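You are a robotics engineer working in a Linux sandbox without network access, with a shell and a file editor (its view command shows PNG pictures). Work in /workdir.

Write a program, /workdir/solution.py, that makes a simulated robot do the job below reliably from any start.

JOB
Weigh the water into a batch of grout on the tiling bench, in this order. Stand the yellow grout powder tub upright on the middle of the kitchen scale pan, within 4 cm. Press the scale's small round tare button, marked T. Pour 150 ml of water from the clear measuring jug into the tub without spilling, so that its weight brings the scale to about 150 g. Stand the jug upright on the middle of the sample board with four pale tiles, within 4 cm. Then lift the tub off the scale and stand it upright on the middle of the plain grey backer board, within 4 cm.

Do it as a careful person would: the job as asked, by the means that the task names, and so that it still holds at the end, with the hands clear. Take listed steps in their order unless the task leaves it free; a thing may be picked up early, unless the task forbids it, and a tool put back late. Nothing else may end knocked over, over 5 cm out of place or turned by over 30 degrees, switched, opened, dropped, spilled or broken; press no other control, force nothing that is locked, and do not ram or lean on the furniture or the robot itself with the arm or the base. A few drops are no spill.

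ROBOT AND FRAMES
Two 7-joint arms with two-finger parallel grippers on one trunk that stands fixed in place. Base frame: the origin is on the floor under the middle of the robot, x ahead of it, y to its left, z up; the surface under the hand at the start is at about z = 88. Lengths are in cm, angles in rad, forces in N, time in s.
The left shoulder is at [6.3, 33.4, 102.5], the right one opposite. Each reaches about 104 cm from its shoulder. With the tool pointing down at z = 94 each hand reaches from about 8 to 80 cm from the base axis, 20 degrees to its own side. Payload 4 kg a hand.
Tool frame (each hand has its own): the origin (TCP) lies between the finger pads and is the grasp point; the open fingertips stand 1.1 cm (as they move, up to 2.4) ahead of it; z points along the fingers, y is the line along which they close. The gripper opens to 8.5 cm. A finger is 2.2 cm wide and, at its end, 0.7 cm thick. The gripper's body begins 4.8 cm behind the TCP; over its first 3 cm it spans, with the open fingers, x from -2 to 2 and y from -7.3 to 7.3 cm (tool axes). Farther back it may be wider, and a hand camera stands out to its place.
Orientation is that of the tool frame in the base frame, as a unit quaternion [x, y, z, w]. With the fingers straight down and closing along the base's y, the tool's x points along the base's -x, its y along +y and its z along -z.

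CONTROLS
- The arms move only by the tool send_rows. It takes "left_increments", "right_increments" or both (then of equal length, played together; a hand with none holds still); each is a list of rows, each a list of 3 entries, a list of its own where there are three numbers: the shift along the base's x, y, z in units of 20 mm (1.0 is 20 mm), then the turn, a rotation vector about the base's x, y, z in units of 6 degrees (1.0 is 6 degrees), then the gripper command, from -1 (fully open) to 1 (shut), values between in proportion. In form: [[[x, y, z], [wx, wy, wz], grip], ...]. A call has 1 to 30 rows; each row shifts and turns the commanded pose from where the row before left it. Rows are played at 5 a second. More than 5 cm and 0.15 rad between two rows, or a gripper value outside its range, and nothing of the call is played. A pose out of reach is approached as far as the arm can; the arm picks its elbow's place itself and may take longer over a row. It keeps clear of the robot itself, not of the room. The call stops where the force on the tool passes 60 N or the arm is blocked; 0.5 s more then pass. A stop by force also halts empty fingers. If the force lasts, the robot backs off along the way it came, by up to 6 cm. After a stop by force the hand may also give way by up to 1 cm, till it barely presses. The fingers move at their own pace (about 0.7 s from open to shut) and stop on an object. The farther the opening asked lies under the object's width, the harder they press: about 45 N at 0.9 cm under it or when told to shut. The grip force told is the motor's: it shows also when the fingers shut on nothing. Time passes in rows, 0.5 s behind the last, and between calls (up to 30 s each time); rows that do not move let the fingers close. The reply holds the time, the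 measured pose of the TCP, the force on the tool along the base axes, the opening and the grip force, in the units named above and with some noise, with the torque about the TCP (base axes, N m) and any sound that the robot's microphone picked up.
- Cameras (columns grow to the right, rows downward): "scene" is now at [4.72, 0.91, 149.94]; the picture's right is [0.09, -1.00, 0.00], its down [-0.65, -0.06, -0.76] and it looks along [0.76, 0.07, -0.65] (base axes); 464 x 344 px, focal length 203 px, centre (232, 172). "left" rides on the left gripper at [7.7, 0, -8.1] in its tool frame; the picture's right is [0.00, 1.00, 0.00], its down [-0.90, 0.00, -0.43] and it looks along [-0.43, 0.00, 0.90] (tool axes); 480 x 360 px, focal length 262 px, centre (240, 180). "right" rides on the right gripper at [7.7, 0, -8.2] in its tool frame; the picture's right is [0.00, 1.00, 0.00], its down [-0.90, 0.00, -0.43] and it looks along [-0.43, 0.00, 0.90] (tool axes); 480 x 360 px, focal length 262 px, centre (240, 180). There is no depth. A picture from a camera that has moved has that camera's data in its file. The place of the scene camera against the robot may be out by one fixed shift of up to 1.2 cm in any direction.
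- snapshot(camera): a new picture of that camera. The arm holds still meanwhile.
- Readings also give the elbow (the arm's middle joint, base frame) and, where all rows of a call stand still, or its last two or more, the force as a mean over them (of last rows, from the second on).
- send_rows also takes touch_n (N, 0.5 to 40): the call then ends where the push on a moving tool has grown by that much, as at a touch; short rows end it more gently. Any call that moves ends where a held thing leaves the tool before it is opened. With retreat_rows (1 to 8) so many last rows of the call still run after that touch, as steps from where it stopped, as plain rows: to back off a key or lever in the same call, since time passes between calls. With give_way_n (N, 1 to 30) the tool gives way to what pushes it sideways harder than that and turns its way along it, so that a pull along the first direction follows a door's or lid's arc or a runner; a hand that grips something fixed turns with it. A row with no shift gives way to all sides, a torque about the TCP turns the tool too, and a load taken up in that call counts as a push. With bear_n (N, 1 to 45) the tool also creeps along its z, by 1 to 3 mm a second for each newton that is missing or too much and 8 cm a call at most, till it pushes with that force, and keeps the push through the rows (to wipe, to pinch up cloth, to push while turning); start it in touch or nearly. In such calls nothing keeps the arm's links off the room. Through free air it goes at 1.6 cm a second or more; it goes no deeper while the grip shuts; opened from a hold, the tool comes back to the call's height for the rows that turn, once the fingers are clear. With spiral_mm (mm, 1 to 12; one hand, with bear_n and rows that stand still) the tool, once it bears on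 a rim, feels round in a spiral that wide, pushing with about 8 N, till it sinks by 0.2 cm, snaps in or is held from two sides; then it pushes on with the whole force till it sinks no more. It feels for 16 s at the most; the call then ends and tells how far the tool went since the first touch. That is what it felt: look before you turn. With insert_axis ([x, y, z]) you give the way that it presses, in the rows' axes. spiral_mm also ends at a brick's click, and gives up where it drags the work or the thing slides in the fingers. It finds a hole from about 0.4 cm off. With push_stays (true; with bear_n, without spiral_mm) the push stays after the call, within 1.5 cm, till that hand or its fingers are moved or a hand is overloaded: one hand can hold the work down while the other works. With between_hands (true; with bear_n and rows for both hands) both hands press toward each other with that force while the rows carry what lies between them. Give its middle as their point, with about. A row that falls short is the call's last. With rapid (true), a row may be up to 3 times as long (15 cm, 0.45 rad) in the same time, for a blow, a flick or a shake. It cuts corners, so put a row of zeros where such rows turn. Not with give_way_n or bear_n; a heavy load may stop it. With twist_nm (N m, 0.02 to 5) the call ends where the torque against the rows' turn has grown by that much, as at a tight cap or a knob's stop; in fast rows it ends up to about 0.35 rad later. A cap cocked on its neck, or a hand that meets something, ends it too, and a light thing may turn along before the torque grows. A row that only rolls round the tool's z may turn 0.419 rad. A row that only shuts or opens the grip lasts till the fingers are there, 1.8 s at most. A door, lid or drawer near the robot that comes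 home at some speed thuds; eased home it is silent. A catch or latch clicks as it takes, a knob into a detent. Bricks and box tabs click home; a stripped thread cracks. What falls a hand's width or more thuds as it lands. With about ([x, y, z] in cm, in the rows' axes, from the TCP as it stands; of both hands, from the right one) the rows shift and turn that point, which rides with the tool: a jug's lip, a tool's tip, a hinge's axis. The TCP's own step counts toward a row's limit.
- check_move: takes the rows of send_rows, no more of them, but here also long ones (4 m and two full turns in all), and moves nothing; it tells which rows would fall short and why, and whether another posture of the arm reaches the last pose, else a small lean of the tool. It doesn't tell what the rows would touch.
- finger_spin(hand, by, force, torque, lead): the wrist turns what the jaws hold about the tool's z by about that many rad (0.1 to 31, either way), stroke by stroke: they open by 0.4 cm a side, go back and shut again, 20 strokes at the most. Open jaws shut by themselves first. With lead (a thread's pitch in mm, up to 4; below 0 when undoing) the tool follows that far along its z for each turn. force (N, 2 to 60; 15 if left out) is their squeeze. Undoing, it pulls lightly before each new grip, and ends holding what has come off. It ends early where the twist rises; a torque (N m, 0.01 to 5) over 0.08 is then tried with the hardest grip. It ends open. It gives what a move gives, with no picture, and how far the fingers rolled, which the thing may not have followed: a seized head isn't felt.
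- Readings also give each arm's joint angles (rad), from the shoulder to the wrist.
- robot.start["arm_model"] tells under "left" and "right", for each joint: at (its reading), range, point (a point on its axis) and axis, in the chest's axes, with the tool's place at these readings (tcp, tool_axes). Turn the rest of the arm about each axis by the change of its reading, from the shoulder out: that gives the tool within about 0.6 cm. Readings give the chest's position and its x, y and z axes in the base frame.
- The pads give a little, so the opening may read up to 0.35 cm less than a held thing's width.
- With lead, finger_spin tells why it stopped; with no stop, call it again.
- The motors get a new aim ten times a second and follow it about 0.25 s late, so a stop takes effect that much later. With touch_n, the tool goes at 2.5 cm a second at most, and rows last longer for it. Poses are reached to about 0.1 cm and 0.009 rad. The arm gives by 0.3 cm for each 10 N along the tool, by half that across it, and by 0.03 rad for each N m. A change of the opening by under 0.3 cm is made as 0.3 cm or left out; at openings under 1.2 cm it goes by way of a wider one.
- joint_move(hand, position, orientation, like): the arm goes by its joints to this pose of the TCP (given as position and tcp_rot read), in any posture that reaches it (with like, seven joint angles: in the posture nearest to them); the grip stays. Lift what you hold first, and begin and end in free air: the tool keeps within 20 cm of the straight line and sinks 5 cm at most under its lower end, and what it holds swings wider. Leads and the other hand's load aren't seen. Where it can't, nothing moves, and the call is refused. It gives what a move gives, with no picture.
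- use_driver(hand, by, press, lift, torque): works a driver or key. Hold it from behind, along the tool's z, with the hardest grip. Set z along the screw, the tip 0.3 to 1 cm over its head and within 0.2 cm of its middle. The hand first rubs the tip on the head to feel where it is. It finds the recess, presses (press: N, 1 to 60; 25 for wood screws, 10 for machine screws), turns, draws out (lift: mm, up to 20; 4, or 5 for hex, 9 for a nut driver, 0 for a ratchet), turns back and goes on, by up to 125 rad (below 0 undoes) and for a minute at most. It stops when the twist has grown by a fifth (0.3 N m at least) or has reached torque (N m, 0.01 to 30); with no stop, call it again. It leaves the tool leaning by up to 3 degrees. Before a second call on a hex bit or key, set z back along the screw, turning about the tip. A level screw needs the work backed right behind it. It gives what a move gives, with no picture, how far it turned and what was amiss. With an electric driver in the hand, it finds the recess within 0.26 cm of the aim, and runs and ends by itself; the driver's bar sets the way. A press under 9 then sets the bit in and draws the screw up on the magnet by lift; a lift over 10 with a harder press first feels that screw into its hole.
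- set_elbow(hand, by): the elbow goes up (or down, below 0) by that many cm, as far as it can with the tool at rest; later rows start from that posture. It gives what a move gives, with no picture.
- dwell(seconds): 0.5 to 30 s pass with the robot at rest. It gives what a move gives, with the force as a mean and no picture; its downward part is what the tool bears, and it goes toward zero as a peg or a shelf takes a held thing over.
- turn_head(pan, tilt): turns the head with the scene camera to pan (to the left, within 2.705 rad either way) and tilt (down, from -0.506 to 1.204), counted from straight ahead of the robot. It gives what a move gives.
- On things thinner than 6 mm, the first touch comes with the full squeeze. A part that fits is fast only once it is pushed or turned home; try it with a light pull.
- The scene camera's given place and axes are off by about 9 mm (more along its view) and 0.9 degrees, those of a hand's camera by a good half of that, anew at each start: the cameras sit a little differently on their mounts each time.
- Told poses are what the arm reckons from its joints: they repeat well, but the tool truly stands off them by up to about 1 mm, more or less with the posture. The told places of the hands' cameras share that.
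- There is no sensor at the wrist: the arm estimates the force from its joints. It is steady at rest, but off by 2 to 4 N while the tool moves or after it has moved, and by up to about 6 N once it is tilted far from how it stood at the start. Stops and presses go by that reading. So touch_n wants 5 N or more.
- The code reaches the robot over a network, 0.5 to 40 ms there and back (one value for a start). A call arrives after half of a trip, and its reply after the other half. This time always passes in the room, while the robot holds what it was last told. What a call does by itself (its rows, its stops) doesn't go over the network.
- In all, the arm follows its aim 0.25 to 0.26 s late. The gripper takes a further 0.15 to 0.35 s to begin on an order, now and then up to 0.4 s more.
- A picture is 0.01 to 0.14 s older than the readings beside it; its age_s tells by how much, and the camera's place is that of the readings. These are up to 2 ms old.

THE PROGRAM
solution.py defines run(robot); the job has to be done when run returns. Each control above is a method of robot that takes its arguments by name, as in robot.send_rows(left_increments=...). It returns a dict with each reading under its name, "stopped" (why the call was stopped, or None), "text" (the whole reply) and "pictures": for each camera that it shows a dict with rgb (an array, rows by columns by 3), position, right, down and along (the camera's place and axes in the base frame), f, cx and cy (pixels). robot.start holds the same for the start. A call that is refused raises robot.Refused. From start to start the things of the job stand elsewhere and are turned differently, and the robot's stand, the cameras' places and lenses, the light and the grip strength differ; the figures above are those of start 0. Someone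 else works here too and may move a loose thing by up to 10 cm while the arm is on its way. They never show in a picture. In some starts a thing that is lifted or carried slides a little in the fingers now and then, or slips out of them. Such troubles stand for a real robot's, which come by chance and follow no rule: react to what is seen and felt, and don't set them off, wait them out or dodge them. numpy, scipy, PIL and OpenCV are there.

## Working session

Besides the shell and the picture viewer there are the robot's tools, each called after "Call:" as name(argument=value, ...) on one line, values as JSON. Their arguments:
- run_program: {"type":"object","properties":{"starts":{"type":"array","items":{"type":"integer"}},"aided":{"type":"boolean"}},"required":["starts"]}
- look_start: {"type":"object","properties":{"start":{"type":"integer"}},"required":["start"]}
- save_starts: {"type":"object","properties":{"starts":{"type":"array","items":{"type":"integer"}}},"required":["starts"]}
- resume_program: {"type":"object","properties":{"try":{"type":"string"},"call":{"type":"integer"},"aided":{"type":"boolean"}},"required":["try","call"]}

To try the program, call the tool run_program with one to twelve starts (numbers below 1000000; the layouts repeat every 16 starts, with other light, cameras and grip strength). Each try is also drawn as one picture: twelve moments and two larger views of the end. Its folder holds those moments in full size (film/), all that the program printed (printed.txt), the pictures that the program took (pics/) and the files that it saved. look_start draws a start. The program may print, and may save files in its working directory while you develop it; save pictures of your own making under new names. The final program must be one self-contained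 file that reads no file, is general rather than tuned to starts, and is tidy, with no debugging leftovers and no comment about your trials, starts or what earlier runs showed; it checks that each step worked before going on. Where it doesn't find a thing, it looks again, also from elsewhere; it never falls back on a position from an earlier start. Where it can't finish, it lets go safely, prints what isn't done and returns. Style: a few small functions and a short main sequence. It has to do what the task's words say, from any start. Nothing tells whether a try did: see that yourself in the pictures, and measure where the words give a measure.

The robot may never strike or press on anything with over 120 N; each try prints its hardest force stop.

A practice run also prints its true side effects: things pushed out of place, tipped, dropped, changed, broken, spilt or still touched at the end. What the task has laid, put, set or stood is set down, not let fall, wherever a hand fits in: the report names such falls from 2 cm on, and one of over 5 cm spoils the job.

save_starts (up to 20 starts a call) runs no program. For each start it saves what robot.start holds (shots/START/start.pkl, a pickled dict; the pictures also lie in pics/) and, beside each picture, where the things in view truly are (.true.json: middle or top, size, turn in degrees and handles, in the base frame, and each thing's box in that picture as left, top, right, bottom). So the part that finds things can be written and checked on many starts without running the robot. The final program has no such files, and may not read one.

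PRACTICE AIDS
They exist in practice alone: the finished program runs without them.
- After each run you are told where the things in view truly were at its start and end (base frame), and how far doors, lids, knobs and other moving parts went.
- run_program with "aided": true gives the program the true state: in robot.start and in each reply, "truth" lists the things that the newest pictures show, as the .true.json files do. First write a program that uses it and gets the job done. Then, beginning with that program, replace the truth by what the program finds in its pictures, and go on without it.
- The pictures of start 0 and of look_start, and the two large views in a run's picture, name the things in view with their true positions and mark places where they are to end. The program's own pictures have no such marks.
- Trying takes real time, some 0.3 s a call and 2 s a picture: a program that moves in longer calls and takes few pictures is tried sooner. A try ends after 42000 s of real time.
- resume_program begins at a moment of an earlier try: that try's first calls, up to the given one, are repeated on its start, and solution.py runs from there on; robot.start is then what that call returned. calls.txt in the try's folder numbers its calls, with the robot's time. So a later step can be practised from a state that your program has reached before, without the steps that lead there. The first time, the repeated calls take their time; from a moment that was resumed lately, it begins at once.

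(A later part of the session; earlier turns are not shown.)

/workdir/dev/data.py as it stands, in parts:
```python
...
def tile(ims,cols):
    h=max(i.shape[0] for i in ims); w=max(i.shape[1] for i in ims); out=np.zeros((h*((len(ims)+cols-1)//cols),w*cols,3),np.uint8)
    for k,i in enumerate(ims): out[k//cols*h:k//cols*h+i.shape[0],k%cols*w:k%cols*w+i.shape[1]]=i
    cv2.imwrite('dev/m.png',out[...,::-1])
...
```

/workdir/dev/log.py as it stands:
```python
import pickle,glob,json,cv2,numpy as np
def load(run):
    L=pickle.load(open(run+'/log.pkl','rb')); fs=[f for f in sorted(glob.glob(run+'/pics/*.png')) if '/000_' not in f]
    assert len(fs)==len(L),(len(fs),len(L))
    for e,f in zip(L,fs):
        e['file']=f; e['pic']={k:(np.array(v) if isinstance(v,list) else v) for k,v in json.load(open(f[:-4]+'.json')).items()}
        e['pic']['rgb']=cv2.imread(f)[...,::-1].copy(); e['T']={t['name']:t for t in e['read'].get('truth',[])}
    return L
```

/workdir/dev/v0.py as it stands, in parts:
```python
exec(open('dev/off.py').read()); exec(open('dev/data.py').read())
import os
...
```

```bash
cd /workdir && cut -c1-200 runs/009_start16/full.txt | sed 's/  */ /g' | sed -n 1,34p; cat > dev/show.py <<'EOF'
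exec(open('dev/data.py').read())
import sys
L=load(sys.argv[1]); ims=[]
for i in map(int,sys.argv[3:]):
    im=L[i]['pic']['rgb'].copy(); cv2.putText(im,f"{i} {L[i]['read']['time']:.0f}s {L[i]['tag'][-34:]}",(3,14),0,0.5,(0,255,255)); ims.append(im)
tile(ims,int(sys.argv[2]))
EOF
python3 - <<'EOF'
exec(open('dev/data.py').read())
L=load('runs/009_start16')
for i,e in enumerate(L):
    t=e['T'].get('grout powder tub')
    if i>8 and t: print(i,e['read']['time'],e['tag'][-30:],t['centre'],t['tilt'],e['read']['left_position'],e['read']['left_opening'],e['read']['left_wrist_force'],e['read']['left_grasp_force'])
EOF
```

```text
16s 2 scene get_bearings/survey tub* [0.4 0.2 0. ] jug* [0.3 0.3 0.1] tiles* [ 0.4 0.8 -0.5] scale* [ 0.1 -0.1 0. ] backer* [-0.7 0.2 -0.6] cutter* [-0.1 0. 0. ]
23s 3 left get_bearings/close_look/inspect tub* [-0.8 0.2 0. ] jug* [ 0.1 -0.1 0.7] tiles? [ 0.4 0.8 -0.5] scale* [-0.1 -0.1 0.6] backer? [-0.7 0.2 -0.6] cutter? [-0.1 0. 0. ]
36s 5 right get_bearings/close_look/inspect tub? [-0.8 0.2 0. ] jug? [ 0.1 -0.1 0.7] tiles* [ 0.3 0.1 -0.5] scale? [-0.1 -0.1 0.6] backer? [-0.7 0.2 -0.6]
50s 7 left get_bearings/close_look/inspect tub* [-0.4 -0.1 0. ] jug? [ 0.1 -0.1 0.7] tiles? [ 0.3 0.1 -0.5] scale* [-0.2 -0.2 1.2] backer* [-0.5 -0.1 0.6] cutter? [-0.2 -0.1 0. ]
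61s 9 left get_bearings/close_look/inspect tub? [-0.4 -0.1 0. ] jug? [ 0.1 -0.1 0.7] tiles? [ 0.3 0.1 -0.5] scale? [-0.2 -0.2 1.2] backer* [-0.5 0. 0. ] cutter? [-0.4 -0.1 0. ]
70s 11 scene stand_tub/survey tub [-0.4 -0.1 0. ] jug [ 0.1 -0.1 0.7] tiles [ 0.3 0.1 -0.5] scale [-0.2 -0.2 1.2] backer [-0.5 0. 0. ] cutter? [-0.1 -0.1 0. ]
78s 12 scene stand_tub/take_hold/take_hold tub [-0.4 -0.1 0. ] jug [ 0.1 -0.1 0.7] tiles [ 0.3 0.1 -0.5] scale [-0.2 -0.2 1.2] backer [-0.5 0. 0. ] cutter? [-0.1 -0.1 0. ]
78s 13 left stand_tub/take_hold/take_hold tub* [-0. -0.1 0. ] jug? [ 0.1 -0.1 0.7] tiles? [ 0.3 0.1 -0.5] scale? [-0.2 -0.2 1.2] backer [-0.5 0. 0. ] cutter? [-0.1 -0.1 0. ]
83s 14 scene stand_tub/take_hold/take_hold tub [-0. -0.1 0. ] jug [ 0.1 -0.1 0.7] tiles [ 0.3 0.1 -0.5] scale [-0.2 -0.2 1.2] backer [-0.5 0. 0. ] cutter? [-0.1 -0.1 0. ]
83s 15 left stand_tub/take_hold/take_hold tub* [0.1 0.1 0. ] jug? [ 0.1 -0.1 0.7] tiles? [ 0.3 0.1 -0.5] scale? [-0.2 -0.2 1.2] backer? [-0.5 0. 0. ] cutter? [-0.1 -0.1 0. ]
88s take True tub left safety 4.9 op 0.72 f 40
90s held True tub sunk 1.1 op 0.45 stand_tub/lift/carry/well_held
90s 17 scene stand_tub/lift/carry jug [ 0.1 -0.1 0.7] tiles [ 0.3 0.1 -0.5] scale [-0.2 -0.2 1.2] backer [-0.5 0. 0. ] cutter? [-0.1 -0.1 0. ]
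92s held True tub sunk 1.0 op 0.45 nd_tub/deliver/carry/well_held
92s 19 scene stand_tub/deliver/carry jug [ 0.1 -0.1 0.7] tiles [ 0.3 0.1 -0.5] scale [-0.2 -0.2 1.2] backer [-0.5 0. 0. ] cutter? [-0.1 -0.1 0. ]
94s held False tub sunk 0.0 op 0.27 nd_tub/deliver/carry/well_held
103s WRONG tub [-2.9 1.9 0. ] left stand_tub/deliver/let_go
103s moved scale [-1.7 -1.6 -5. ] left stand_tub/deliver/let_go
103s 21 left stand_tub/deliver/let_go tub? [-2.9 1.9 0. ] jug? [ 0.1 -0.1 0.7] tiles? [ 0.3 0.1 -0.5] scale* [ 0. -0.1 0.2] backer? [-0.5 0. 0. ] cutter? [-0.1 -0.1 0. ]
112s 22 scene stand_tub/survey tub? [-2.9 1.9 0. ] jug [ 0.1 -0.1 0.7] tiles [ 0.3 0.1 -0.5] scale [ 0. -0.1 0.2] backer [-0.5 0. 0. ] cutter? [-0.1 -0.1 0. ]
113s 23 scene stand_tub/survey jug [ 0.1 -0.1 0.7] tiles [ 0.3 0.1 -0.5] scale [ 0. -0.1 0.2] backer [-0.5 0. 0. ]
115s 24 scene stand_tub/survey jug [ 0.1 -0.1 0.7] tiles [ 0.3 0.1 -0.5] scale [ 0. -0.1 0.2] backer [-0.5 0. 0. ] cutter? [-0.1 -0.1 0. ]
120s 25 left stand_tub/survey/inspect jug* [-0.1 -0.1 3.2] tiles* [ 0.1 -0.1 0.1] scale? [ 0. -0.1 0.2] backer? [-0.5 0. 0. ] cutter? [-0.1 -0.1 0. ]
126s 26 scene stand_tub/survey jug [-0.1 -0.1 3.2] tiles [ 0.1 -0.1 0.1] scale [ 0. -0.1 0.2] backer [-0.5 0. 0. ] cutter? [-0.1 -0.1 0. ]
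127s 27 scene stand_tub/survey jug [-0.1 -0.1 3.2] tiles [ 0.1 -0.1 0.1] scale [ 0. -0.1 0.2] backer [-0.5 0. 0. ] cutter? [-0.1 -0.1 0. ]
132s 28 right stand_tub/survey/inspect jug* [ 0.4 0.1 -0.5] tiles? [ 0.1 -0.1 0.1] scale* [ 0.2 -0.2 -1. ] backer [-0.5 0. 0. ] cutter? [-0.1 -0.1 0. ]
136s end 29 pics 287 s real
9 60.9 et_bearings/close_look/inspect [75.0, -4.6, 94.0] 0 [66.0, -15.98, 106.58] 8.52 [-0.5, 0.8, 2.3] 0.0
10 70.3 get_bearings [75.0, -4.6, 94.0] 0 [36.01, 58.06, 126.0] 8.52 [2.1, 0.3, 0.3] 0.0
11 70.3 stand_tub/survey [75.0, -4.6, 94.0] 0 [36.01, 58.06, 126.0] 8.52 [2.1, 0.3, 0.3] 0.0
12 78.1 stand_tub/take_hold/take_hold [75.0, -4.6, 94.0] 0 [65.32, 0.13, 110.79] 3.6 [1.7, 1.5, 0.7] 0.0
13 78.1 stand_tub/take_hold/take_hold [75.0, -4.6, 94.0] 0 [65.32, 0.13, 110.79] 3.6 [1.7, 1.5, 0.7] 0.0
14 83.4 stand_tub/take_hold/take_hold [75.0, -4.6, 94.0] 0 [72.74, 0.64, 103.76] 3.6 [0.1, 0.9, 1.9] 0.0
15 83.4 stand_tub/take_hold/take_hold [75.0, -4.6, 94.0] 0 [72.74, 0.64, 103.76] 3.6 [0.1, 0.9, 1.9] 0.0
16 89.9 lift/carry/well_held/well_held [76.0, -4.6, 95.7] 3 [74.81, 0.88, 102.56] 0.45 [0.2, 0.2, -3.6] 37.4
17 89.9 stand_tub/lift/carry [76.0, -4.6, 95.7] 3 [74.81, 0.88, 102.56] 0.45 [0.2, 0.2, -3.6] 37.4
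18 91.7 iver/carry/well_held/well_held [69.6, -11.3, 95.8] 3 [69.19, -5.69, 102.72] 0.45 [0.3, 1.6, -2.1] 37.0
19 91.7 stand_tub/deliver/carry [69.6, -11.3, 95.8] 3 [69.19, -5.69, 102.72] 0.45 [0.3, 1.6, -2.1] 37.0
20 93.6 iver/carry/well_held/well_held [66.6, -18.5, 97.1] 33 [63.67, -12.32, 102.74] 0.27 [3.8, 0.8, 0.6] 35.4
21 103.0 stand_tub/deliver/let_go [62.2, -22.9, 95.2] 84 [46.94, -12.73, 103.1] 3.21 [-0.7, -0.5, 0.3] 0.0
22 111.7 stand_tub/survey [62.2, -22.9, 95.2] 84 [35.99, 58.03, 125.95] 3.21 [2.7, -0.9, 0.7] 0.1
23 113.3 stand_tub/survey [62.2, -22.9, 95.2] 84 [36.02, 58.01, 125.95] 3.21 [2.6, -0.9, 0.6] 0.1
24 115.0 stand_tub/survey [62.2, -22.9, 95.2] 84 [36.02, 58.01, 125.94] 3.21 [2.6, -0.9, 0.7] 0.0
25 120.2 stand_tub/survey/inspect [62.2, -22.9, 95.2] 84 [38.04, 25.14, 123.76] 3.21 [1.6, 1.4, 2.8] 0.1
26 125.5 stand_tub/survey [62.2, -22.9, 95.2] 84 [36.0, 58.02, 125.98] 3.21 [3.0, -2.3, 1.3] 0.0
27 127.1 stand_tub/survey [62.2, -22.9, 95.2] 84 [36.0, 58.02, 125.97] 3.21 [3.0, -2.4, 1.3] 0.1
28 132.1 stand_tub/survey/inspect [62.2, -22.9, 95.2] 84 [35.99, 58.03, 125.97] 3.21 [1.5, -1.2, 0.9] 0.0
```

```bash
cd /workdir && wc -l src/*.py && cat src/00_head.py src/10_vision.py
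```

```text
   82 src/00_head.py
  305 src/10_vision.py
   41 src/15_read.py
  309 src/20_plan.py
  113 src/30_bot.py
  317 src/40_steps.py
 1167 total
"""Weigh 150 g of water into the grout tub. Lengths are in cm, yaw and pitch in degrees."""
from types import SimpleNamespace

import cv2
import numpy as np
from scipy.optimize import least_squares
from scipy.spatial.transform import Rotation

BENCH, CARRY = 88.0, 92.8
TOPS = {"scale": 89.8, "tiles": 90.0, "backer": 89.2}
OUTLINES = {"scale": ((-12.8, 9.2), (-8.5, 8.5)), "tiles": ((-16, 16), (-11, 11)), "backer": ((-15, 15), (-11, 11))}
BUTTON_TOP = 90.1
SHELF_UNDER, SHELF_TOP = 117.3, 119.5
TUB_HEIGHT, TUB_RIM, TUB_FOOT = 12.0, 5.85, 4.6
JUG_HEIGHT, JUG_RIM, JUG_FOOT, JUG_LIP, JUG_BAR = 14.5, 5.85, 4.5, 7.3, 9.4
DISPLAY_AT, BUTTON_AT = (-10.4, 0.2), (-10.4, -5.5)  # from the middle of the pan
ABOVE_FOOT = {"tub": (0, 0, 0), "jug": (JUG_LIP, 0, JUG_HEIGHT)}  # the points that the keys of a plan move
WATER, LEEWAY = 150, 7  # g
FIRST_PITCH, LAST_PITCH = 36, 92  # of the jug while it pours
CLOSE = 0.6  # the most that a close look is off
CENTRED = 2.5
ATTEMPTS = 10
HEAD_TILT = 0.85  # rad
HANDS = {"left": 1, "right": -1}


class Trouble(Exception):
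    """A step could not be done."""


def turned(yaw, pitch=0.0):
    """Rotation matrices for a yaw about z after a pitch about y; takes arrays too."""
    angles = np.stack(np.broadcast_arrays(yaw, pitch), -1)
    matrices = Rotation.from_euler("ZY", angles.reshape(-1, 2), degrees=True).as_matrix()
    return matrices.reshape(*angles.shape[:-1], 3, 3)


def tool_frame(yaw, lean, flipped=False):
    """The tool leaning from straight down toward a yaw, with its camera on top unless flipped."""
    sign = np.where(flipped, -1.0, 1.0)
    return turned(yaw, -np.asarray(lean)) * np.stack([sign, -sign, -np.ones_like(sign)], -1)[..., None, :]


def vector(*parts):
    return np.stack(np.broadcast_arrays(*parts), -1).astype(float)


def rotate(R, v):
    return (R @ np.asarray(v, float)[..., None])[..., 0]


def placed(pose, points, z=0.0):
    """Points given in the axes of a thing at pose (x, y, yaw), in the base frame."""
    points = np.asarray(points, float)
    if points.shape[-1] == 2:
        points = vector(points[..., 0], points[..., 1], 0)
    return points @ turned(pose[2]).T + [pose[0], pose[1], z]


def wrapped(angle, period=360):
    return (angle + period / 2) % period - period / 2


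def bearing(v):
    return np.degrees(np.arctan2(v[1], v[0]))


def apart(a, b):
    return np.hypot(a[0] - b[0], a[1] - b[1])


def floor_at(seen, places):
    """The height at which the tub or the jug stands at places."""
    places = np.asarray(places)
    height = np.full(places.shape[:-1], BENCH)
    for name in TOPS.keys() & seen.keys():
        x, y = np.moveaxis((places[..., :2] - seen[name][:2]) @ turned(seen[name][2])[:2, :2], -1, 0)
        (x0, x1), (y0, y1) = OUTLINES[name]
        height = np.where((x0 < x) & (x < x1) & (y0 < y) & (y < y1), TOPS[name], height)
    return height


# ---------------------------------------------------------------- seeing
# A model is a list of (kind of edge, weight, polyline) in a thing's own axes, for an eye at given places.
# "line" is any edge or streak; the other kinds are colours, which lie to the left of their polyline.

def stroke(*corners, parts=8):
    corners = np.stack(np.broadcast_arrays(*corners)).astype(float)
    points = [np.linspace(a, b, parts, endpoint=False) for a, b in zip(corners, corners[1:])]
    return np.moveaxis(np.concatenate([*points, corners[-1:]]), 0, -2)


def oblong(xs, ys, z, parts=8):
    return stroke(*[(xs[i], ys[j], z) for i, j in ((0, 0), (1, 0), (1, 1), (0, 1), (0, 0))], parts=parts)


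def arc(radius, first, last, z, parts=24):
    angle = np.radians(np.linspace(first, last, parts + 1, axis=-1))
    return vector(radius * np.cos(angle), radius * np.sin(angle), z)


def cup_outline(eye, foot, rim, height):
    """The outline of a tapered cup: part of its rim, part of its foot and its two sides."""
    toward = bearing(eye.T)
    half = np.degrees(np.arccos(np.minimum((foot + (rim - foot) * eye[:, 2] / height) / np.hypot(*eye.T[:2]), 1)))
    top = arc(rim, toward + half, toward - half + 360 * (eye[:, 2] > height), height)
    bottom = arc(foot, toward - half, toward + half, 0, 8)
    open_view = (half > 0)[:, None]
    sides = [(bottom[:, -1], top[:, 0]), (top[:, -1], bottom[:, 0])]
    return top, bottom, *(stroke(a, np.where(open_view, b, a)) for a, b in sides)


def tub_model(eye):
    return [("yellow", 1, line) for line in cup_outline(eye, TUB_FOOT, TUB_RIM, TUB_HEIGHT)]


def jug_body(eye):
    outline = cup_outline(eye, JUG_FOOT, JUG_RIM, JUG_HEIGHT)
    return [("line", 1, line) for line in (arc(JUG_RIM, 0, 360, JUG_HEIGHT), *outline[1:])]


HANDLE = stroke((-5.8, 0, 13), (-8.3, 0, 13), (-9.4, 0, 12.3), (-9.5, 0, 10.5), (-9.35, 0, 7), (-9.15, 0, 3.2), parts=3)
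SPOUT = stroke((4.5, -3.95, 14.5), (6.95, -0.95, 14.5), (7.35, 0, 14.5), (6.95, 0.95, 14.5), (4.5, 3.95, 14.5), parts=3)


def jug_model(eye):
    along = np.gradient(HANDLE, axis=0)
    thick, wide = np.cross(along / np.linalg.norm(along, axis=1, keepdims=True), [0, 0.42, 0]), np.array([0, 1.05, 0])
    across = np.cross(eye[:, None] - HANDLE, along)
    angle = np.arctan2((across * thick).sum(-1), across @ wide)[..., None]
    edge = np.sin(angle) * thick + np.cos(angle) * wide
    return [("line", 1, arc(JUG_RIM, 45, 315, JUG_HEIGHT, 30)), ("line", 2.5, SPOUT), *jug_body(eye)[1:],
            ("line", 1.5, HANDLE + edge), ("line", 1.5, HANDLE - edge)]


def scale_model(eye):
    display = oblong((-1.3, 1.3), (-3.15, 3.15), TOPS["scale"], 4) + [*DISPLAY_AT, 0]
    return [("green", 4, display), ("line", 2, display), ("line", 4, arc(0.92, 0, 360, BUTTON_TOP, 10) + [*BUTTON_AT, 0]),
            ("line", 1, oblong(*OUTLINES["scale"], TOPS["scale"]))]


def tiles_model(eye):
    z = TOPS["tiles"]
    return [("pale", 1, oblong((-15.1, 15.1), (-10.1, 10.1), z)),
            ("line", 1, stroke((-14, 0, z), (14, 0, z))), ("line", 1, stroke((0, -9, z), (0, 9, z)))]


def backer_model(eye):
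    z = TOPS["backer"]
    return [("pale", 1, oblong(*OUTLINES["backer"], z)),
            ("no line", 0.5, stroke((-12, 0, z), (12, 0, z))), ("no line", 0.5, stroke((0, -8, z), (0, 8, z)))]


def cutter_model(eye):
    return [("red", 1, stroke((8.4, -0.6, 89.5), (-10.2, -0.6, 89), (-10.2, -22, 88.5)))]


def shelf_model(eye):
    return [("blue", 1, stroke((19, -3.3, 135), (19, -3.3, SHELF_TOP), (4, -3.3, SHELF_TOP), (4, -30, SHELF_TOP)))]


class View:
    """A picture with its camera, and the edges in it. The camera's error is a shift and a turn in its own axes."""

    def __init__(self, picture, error):
        self.told = np.array([picture[key] for key in ("position", "right", "down", "along")], float)
        self.f, self.centre = picture["f"], picture["cx"] - 0.5 + 1j * (picture["cy"] - 0.5)
        r, g, b = np.log(np.moveaxis(np.asarray(picture["rgb"], np.float32), -1, 0) + 12)
        self.tones = {"yellow": (np.minimum(r, g) - b) / 0.45, "pale": b / 0.35, "green": (g - r) / 0.06,
                      "red": (r - g) / 0.5, "blue": (b - r) / 0.35, "line": (r + g + 2 * b) / 4}
        self.clear, self.fields = np.ones(r.shape, np.float32), {}
        self.correct(error)

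    def correct(self, error):
        self.eye = self.told[0] + error[:3] @ self.told[1:]
        self.axes = Rotation.from_rotvec(error[3:], degrees=True).as_matrix() @ self.told[1:]

    def pixels(self, points):
        """Where points lie in the picture, as complex numbers, and how far ahead."""
        x, y, depth = np.moveaxis((points - self.eye) @ self.axes.T, -1, 0)
        return self.centre + self.f * (x + 1j * y) / np.maximum(depth, 0.1), depth

    def sample(self, image, pixels):
        return cv2.remap(image, pixels.real.astype(np.float32), pixels.imag.astype(np.float32), cv2.INTER_LINEAR)

    def hide(self, points):
        """Leave out the part of the picture that a convex body covers."""
        pixels, depth = self.pixels(points)
        corners = vector(pixels.real, pixels.imag)[depth > 1].astype(np.int32)
        if len(corners):
            cv2.fillConvexPoly(self.clear, cv2.convexHull(corners), 0)

    def edges(self, kind, blur):
        """The edges' strength and direction as complex numbers; for lines the angle is doubled."""
        blur = 1.5 ** max(0, round(np.log(blur) / np.log(1.5)))
        if (kind, blur) not in self.fields:
            tone = cv2.GaussianBlur(self.tones[kind], (0, 0), 0.9 if kind == "line" else blur)
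            slope = np.gradient(tone, axis=1) + 1j * np.gradient(tone, axis=0)
            if kind == "line":
                slope = slope ** 2 / (abs(slope) ** 2 + (1.5 * np.median(abs(slope))) ** 2)
                slope = cv2.GaussianBlur(slope.real, (0, 0), blur) + 1j * cv2.GaussianBlur(slope.imag, (0, 0), blur)
            slope = slope * (1 + 0.7 * blur if kind == "line" else 2.5 * blur)
            slope /= np.sqrt(1 + abs(slope) ** 2)
            self.fields[kind, blur] = np.dstack([slope.real, slope.imag]).astype(np.float32)
        return self.fields[kind, blur]

    def match(self, model, p, R, slack):
        """How well a model fits at many poses, give or take slack cm, and what share of it is in sight."""
        fit = sight = facing = whole = 1e-6
        for kind, weight, line in model(rotate(np.swapaxes(R, 1, 2), self.eye - p)):
            pixels, depth = self.pixels(p[:, None] + line @ np.swapaxes(R, 1, 2))
            middle, step = (pixels[:, 1:] + pixels[:, :-1]) / 2, np.diff(pixels)
            length = weight * np.linalg.norm(np.diff(line, axis=-2), axis=-1)
            across = np.minimum(weight * abs(step * depth[:, 1:]) / self.f, length)
            shown = across * self.sample(self.clear, middle) * (depth[:, 1:] > 2)
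            field = self.edges(kind.split()[-1], 0.6 * slack * self.f / max(8, np.median(depth)))
            left = -1j * step / (abs(step) + 1e-9)
            value = (self.sample(field, middle) @ [1, 1j] * left.conj() ** (2 if "line" in kind else 1)).real
            fit = fit + (shown * (0.6 - 2 * abs(value) if kind == "no line" else value)).sum(1)
            sight, facing, whole = sight + shown.sum(1), facing + across.sum(1), whole + length.sum(-1)
        return fit / np.sqrt(sight * whole), sight / facing


def lattice(*axes):
    return np.stack(np.meshgrid(*axes, indexing="ij"), -1).reshape(-1, len(axes)).astype(float)


def climb(rate, start, steps, slack):
    """Refine parameters on ever finer grids; rate(parameters, slack) rates many at once."""
    for part in (0.5, 0.5, 0.25, 0.25, 0.12, 0.06):
        trials = start + part * lattice(*[(-step, 0, step) if step else (0,) for step in steps])
        start = trials[np.argmax(rate(trials, max(0.12, part * slack)))]
    return start


# For each thing: its model, the yaws to try, the step of the search in cm and the least fit that counts.
LOOKS = {"tub": (tub_model, [0], 2, 0.3), "jug": (jug_model, range(0, 360, 12), 1, 0.27),
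         "tiles": (tiles_model, range(0, 180, 10), 2.5, 0.4), "scale": (scale_model, range(-40, 41, 10), 1, 0.4),
         "backer": (backer_model, range(0, 180, 10), 2.5, 0.4),
         "cutter": (cutter_model, [0], 2.5, 0.5), "shelf": (shelf_model, [0], 2.5, 0.5)}
# The middle of what shows best of each loose thing.
MARKS = {"tub": (0, 0, 95), "jug": (0, 0, 97), "scale": (-7, -1, 90), "tiles": (0, 0, 90), "backer": (0, 0, 89)}


def locate(view, name, seen):
    """The pose (x, y, yaw) at which a thing fits a view best, the fit and the share in sight.

    A thing seen before is sought near that place, and has to fit better elsewhere to count as moved."""
    model, yaws, step, least = LOOKS[name]

    def match(poses, slack, model=model):
        z = floor_at(seen, poses) if name in ABOVE_FOOT else 0
        return view.match(model, vector(*poses.T[:2], z), turned(poses[:, 2]), slack)

    def refined(start):
        pose = climb(lambda poses, slack: match(poses, slack)[0], start, (step, step, 10 * (len(yaws) > 1)), step)
        return pose, *np.ravel(match(pose[None], 0.2))

    xs, ys = np.arange(28, 96, step), np.arange(-62, 62, step)
    if name in seen:
        xs, ys = (middle + np.arange(-12, 12.1, step) for middle in seen[name][:2])
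    rough = [(0, jug_body)] if name == "jug" else [(yaw, model) for yaw in yaws]
    fits = np.max([match(lattice(xs, ys, [yaw]), step, shape)[0] for yaw, shape in rough], 0).reshape(len(xs), len(ys))
    peaks = np.where(fits == cv2.dilate(fits, np.ones((3, 3))), fits, -1)
    found, near = [], np.array([-0.4, 0, 0.4]) * step
    for i, j in zip(*np.unravel_index(np.argsort(-peaks, None)[:5], peaks.shape)):
        trials = lattice(xs[i] + near, ys[j] + near, yaws)
        found.append(refined(trials[np.argmax(match(trials, 0.6 * step)[0])]))
    pose, fit, sight = max(found, key=lambda each: each[1])
    if name in seen:
        stayed = refined(seen[name])
        if fit < max(least + 0.06, stayed[1] + (0.02 if sight > 0.85 else 0.12)):
            return stayed
    return pose, fit, sight


def hide_robot(view, bot, camera):
    """Leave the arms and the camera's own fingers out of a picture."""
    for hand in HANDS.keys() - {camera}:
        balls = bot.balls(hand)
        discs = balls[:, None, :3] + balls[:, None, 3:] * (arc(1.05, 0, 360, 0, 12) @ view.axes)
        for disc in (*discs, *np.concatenate([discs[:6], discs[1:7]], 1), np.vstack([discs[6], discs[12]])):
            view.hide(disc)
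    if camera in HANDS:
        (p, R), half = bot.pose(camera), bot.last[camera + "_opening"] / 2
        tip = 2.6 - 1.3 * (half / 4.25) ** 3
        for side in (1, -1):
            finger = lattice((-1.3, 1.4), (half - 0.25, half + 1.7), (tip - 5, tip))
            link = np.vstack([lattice((-1.4, 2), (half - 0.2, half + 2.6), [tip - 4.6]), lattice((-1.4, 2), (0.5, 7.5), [-7.5])])
            for part in (finger, link):
                view.hide(p + (part * [1, side, 1]) @ R.T)


def hide_tub(view, foot):
    view.hide(foot + np.vstack([arc(TUB_FOOT + 0.4, 0, 360, 0), arc(TUB_RIM + 0.5, 0, 360, TUB_HEIGHT + 0.3)]))


def open_fingers_model(eye):
    """The edges of the open fingers and their pads, in the tool frame."""
    pad = oblong((4.3, 4.83), (-2.65, 0.75), 1.1, 6)[:, [2, 0, 1]]
    back = stroke((1.1, 4.83, 0.75), (1.1, 5.05, 0.75), (1.1, 6.0, -1.05), parts=5)
    face = stroke((1.1, 4.3, 0.75), (-1.1, 4.3, 0.75), (-1.1, 4.3, -2.65), parts=6)
    return [("line", 1, line * [1, side, 1]) for line in (pad, back, face) for side in (1, -1)]


def hand_error(views):
    """How a hand's camera sits off its told place, from views of its open fingers with their tool poses."""
    def rate(shifts, slack):
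        fits = [view.match(open_fingers_model, p - shifts @ view.axes, R[None], slack / 2)[0] for view, p, R in views]
        return np.mean(fits, 0) - 0.025 * (shifts ** 2).sum(1)

    trials = lattice(*[np.arange(-1, 1.1, 0.2)] * 3)
    return np.append(climb(rate, trials[np.argmax(rate(trials, 0.3))], (0.2, 0.2, 0.2), 0.2), [0, 0, 0])


def head_error(view, sighted, known):
    """How the head's camera sits off its told place, from where it sights things and where they are known to be."""
    def marks(poses):
        return np.reshape([placed(poses[name], MARKS[name]) for name in known if name in sighted], (-1, 3))

    def misfit(error):
        view.correct(error)
        miss = view.pixels(marks(known))[0] - pixels
        return np.concatenate([miss.real, miss.imag, error / [0.8, 0.8, 1, 0.6, 0.6, 0.6]])

    pixels = view.pixels(marks({name: pose for name, (pose, _) in sighted.items()}))[0]
    return least_squares(misfit, np.zeros(6), loss="soft_l1").x


def view_of(bot, camera):
    view = View(bot.look(camera), bot.errors[camera])
    hide_robot(view, bot, camera)
    return view


def sightings(view, seen, names):
    """The things that a view shows, each with its pose and with how many cm that may be off."""
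    found, seen = {}, dict(seen)
    for name in names:
        pose, fit, sight = locate(view, name, seen)
        ray = view.eye - placed(pose, MARKS.get(name, (0, 0, BENCH)))
        doubt = (0.1 + 1.6 * np.linalg.norm(ray) / view.f) * np.linalg.norm(ray) / max(ray[2], 1) / np.sqrt(sight)
        if fit > LOOKS[name][3] and sight > 0.4 and doubt < 2.8:
            found[name], seen[name] = (pose, doubt), pose
        if name == "tub" and name in seen:
            hide_tub(view, vector(*seen[name][:2], floor_at(seen, seen[name])))
        if name in TOPS and name in seen:
            view.hide(placed(seen[name], oblong(*OUTLINES[name], TOPS[name], 1)))
    return found


def notice(bot, seen, camera):
    """Take a picture and note what it tells better than was known; returns the names of the things found."""
    view = view_of(bot, camera)
    if bot.held == "tub":
        hide_tub(view, load_pose(bot, bot.plan)[0])
    found = sightings(view, seen, [name for name in LOOKS if name != bot.held and (name in MARKS or name not in seen)])
    for name, (pose, doubt) in found.items():
        if name not in seen or doubt < max(CLOSE, bot.doubts[name]) or apart(pose, seen[name]) > 0.8 + doubt:
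            seen[name], bot.doubts[name] = pose, doubt
    return set(found)


def load_pose(bot, plan):
    """Where the foot of the load would be, and how turned, if it sat in the fingers as planned."""
    p, R = bot.pose(plan.hand)
    R = R @ plan.frame.T
    return p - R @ (plan.offset + ABOVE_FOOT[bot.held]), R


# How a load may sit off in the fingers: down and sideways in cm, then roll, pitch and yaw.
SLIPS = {"tub": (np.arange(-0.4, 3.5, 0.4), (-0.4, 0, 0.4), [0], [0], [0]),
         "jug": (np.arange(-0.4, 2.5, 0.4), [0], range(-12, 13, 4), (0, 4, 8), (-3, 0, 3))}


def slip_of(view, bot, plan):
    """How far the load is seen to have slid down in the fingers, and by how many degrees it leans."""
    (foot, R), (tcp, tool) = load_pose(bot, plan), bot.pose(plan.hand)

    def rate(slips, slack):
        turn = Rotation.from_rotvec(slips[:, 2:] @ R.T, degrees=True).as_matrix()
        feet = tcp + rotate(turn, foot - tcp + slips[:, :2] @ [-R[:, 2], tool[:, 1]])
        return view.match(LOOKS[bot.held][0], feet, turn @ R, 0.3)[0] - abs(slips) @ [0.015, 0.02, 0.002, 0.003, 0.005]

    trials = lattice(*SLIPS[bot.held])
    slip = climb(rate, trials[np.argmax(rate(trials, 0.3))], [np.ptp(values[:2]) for values in SLIPS[bot.held]], 0.3)
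    return slip[0], np.hypot(*slip[2:4])
```

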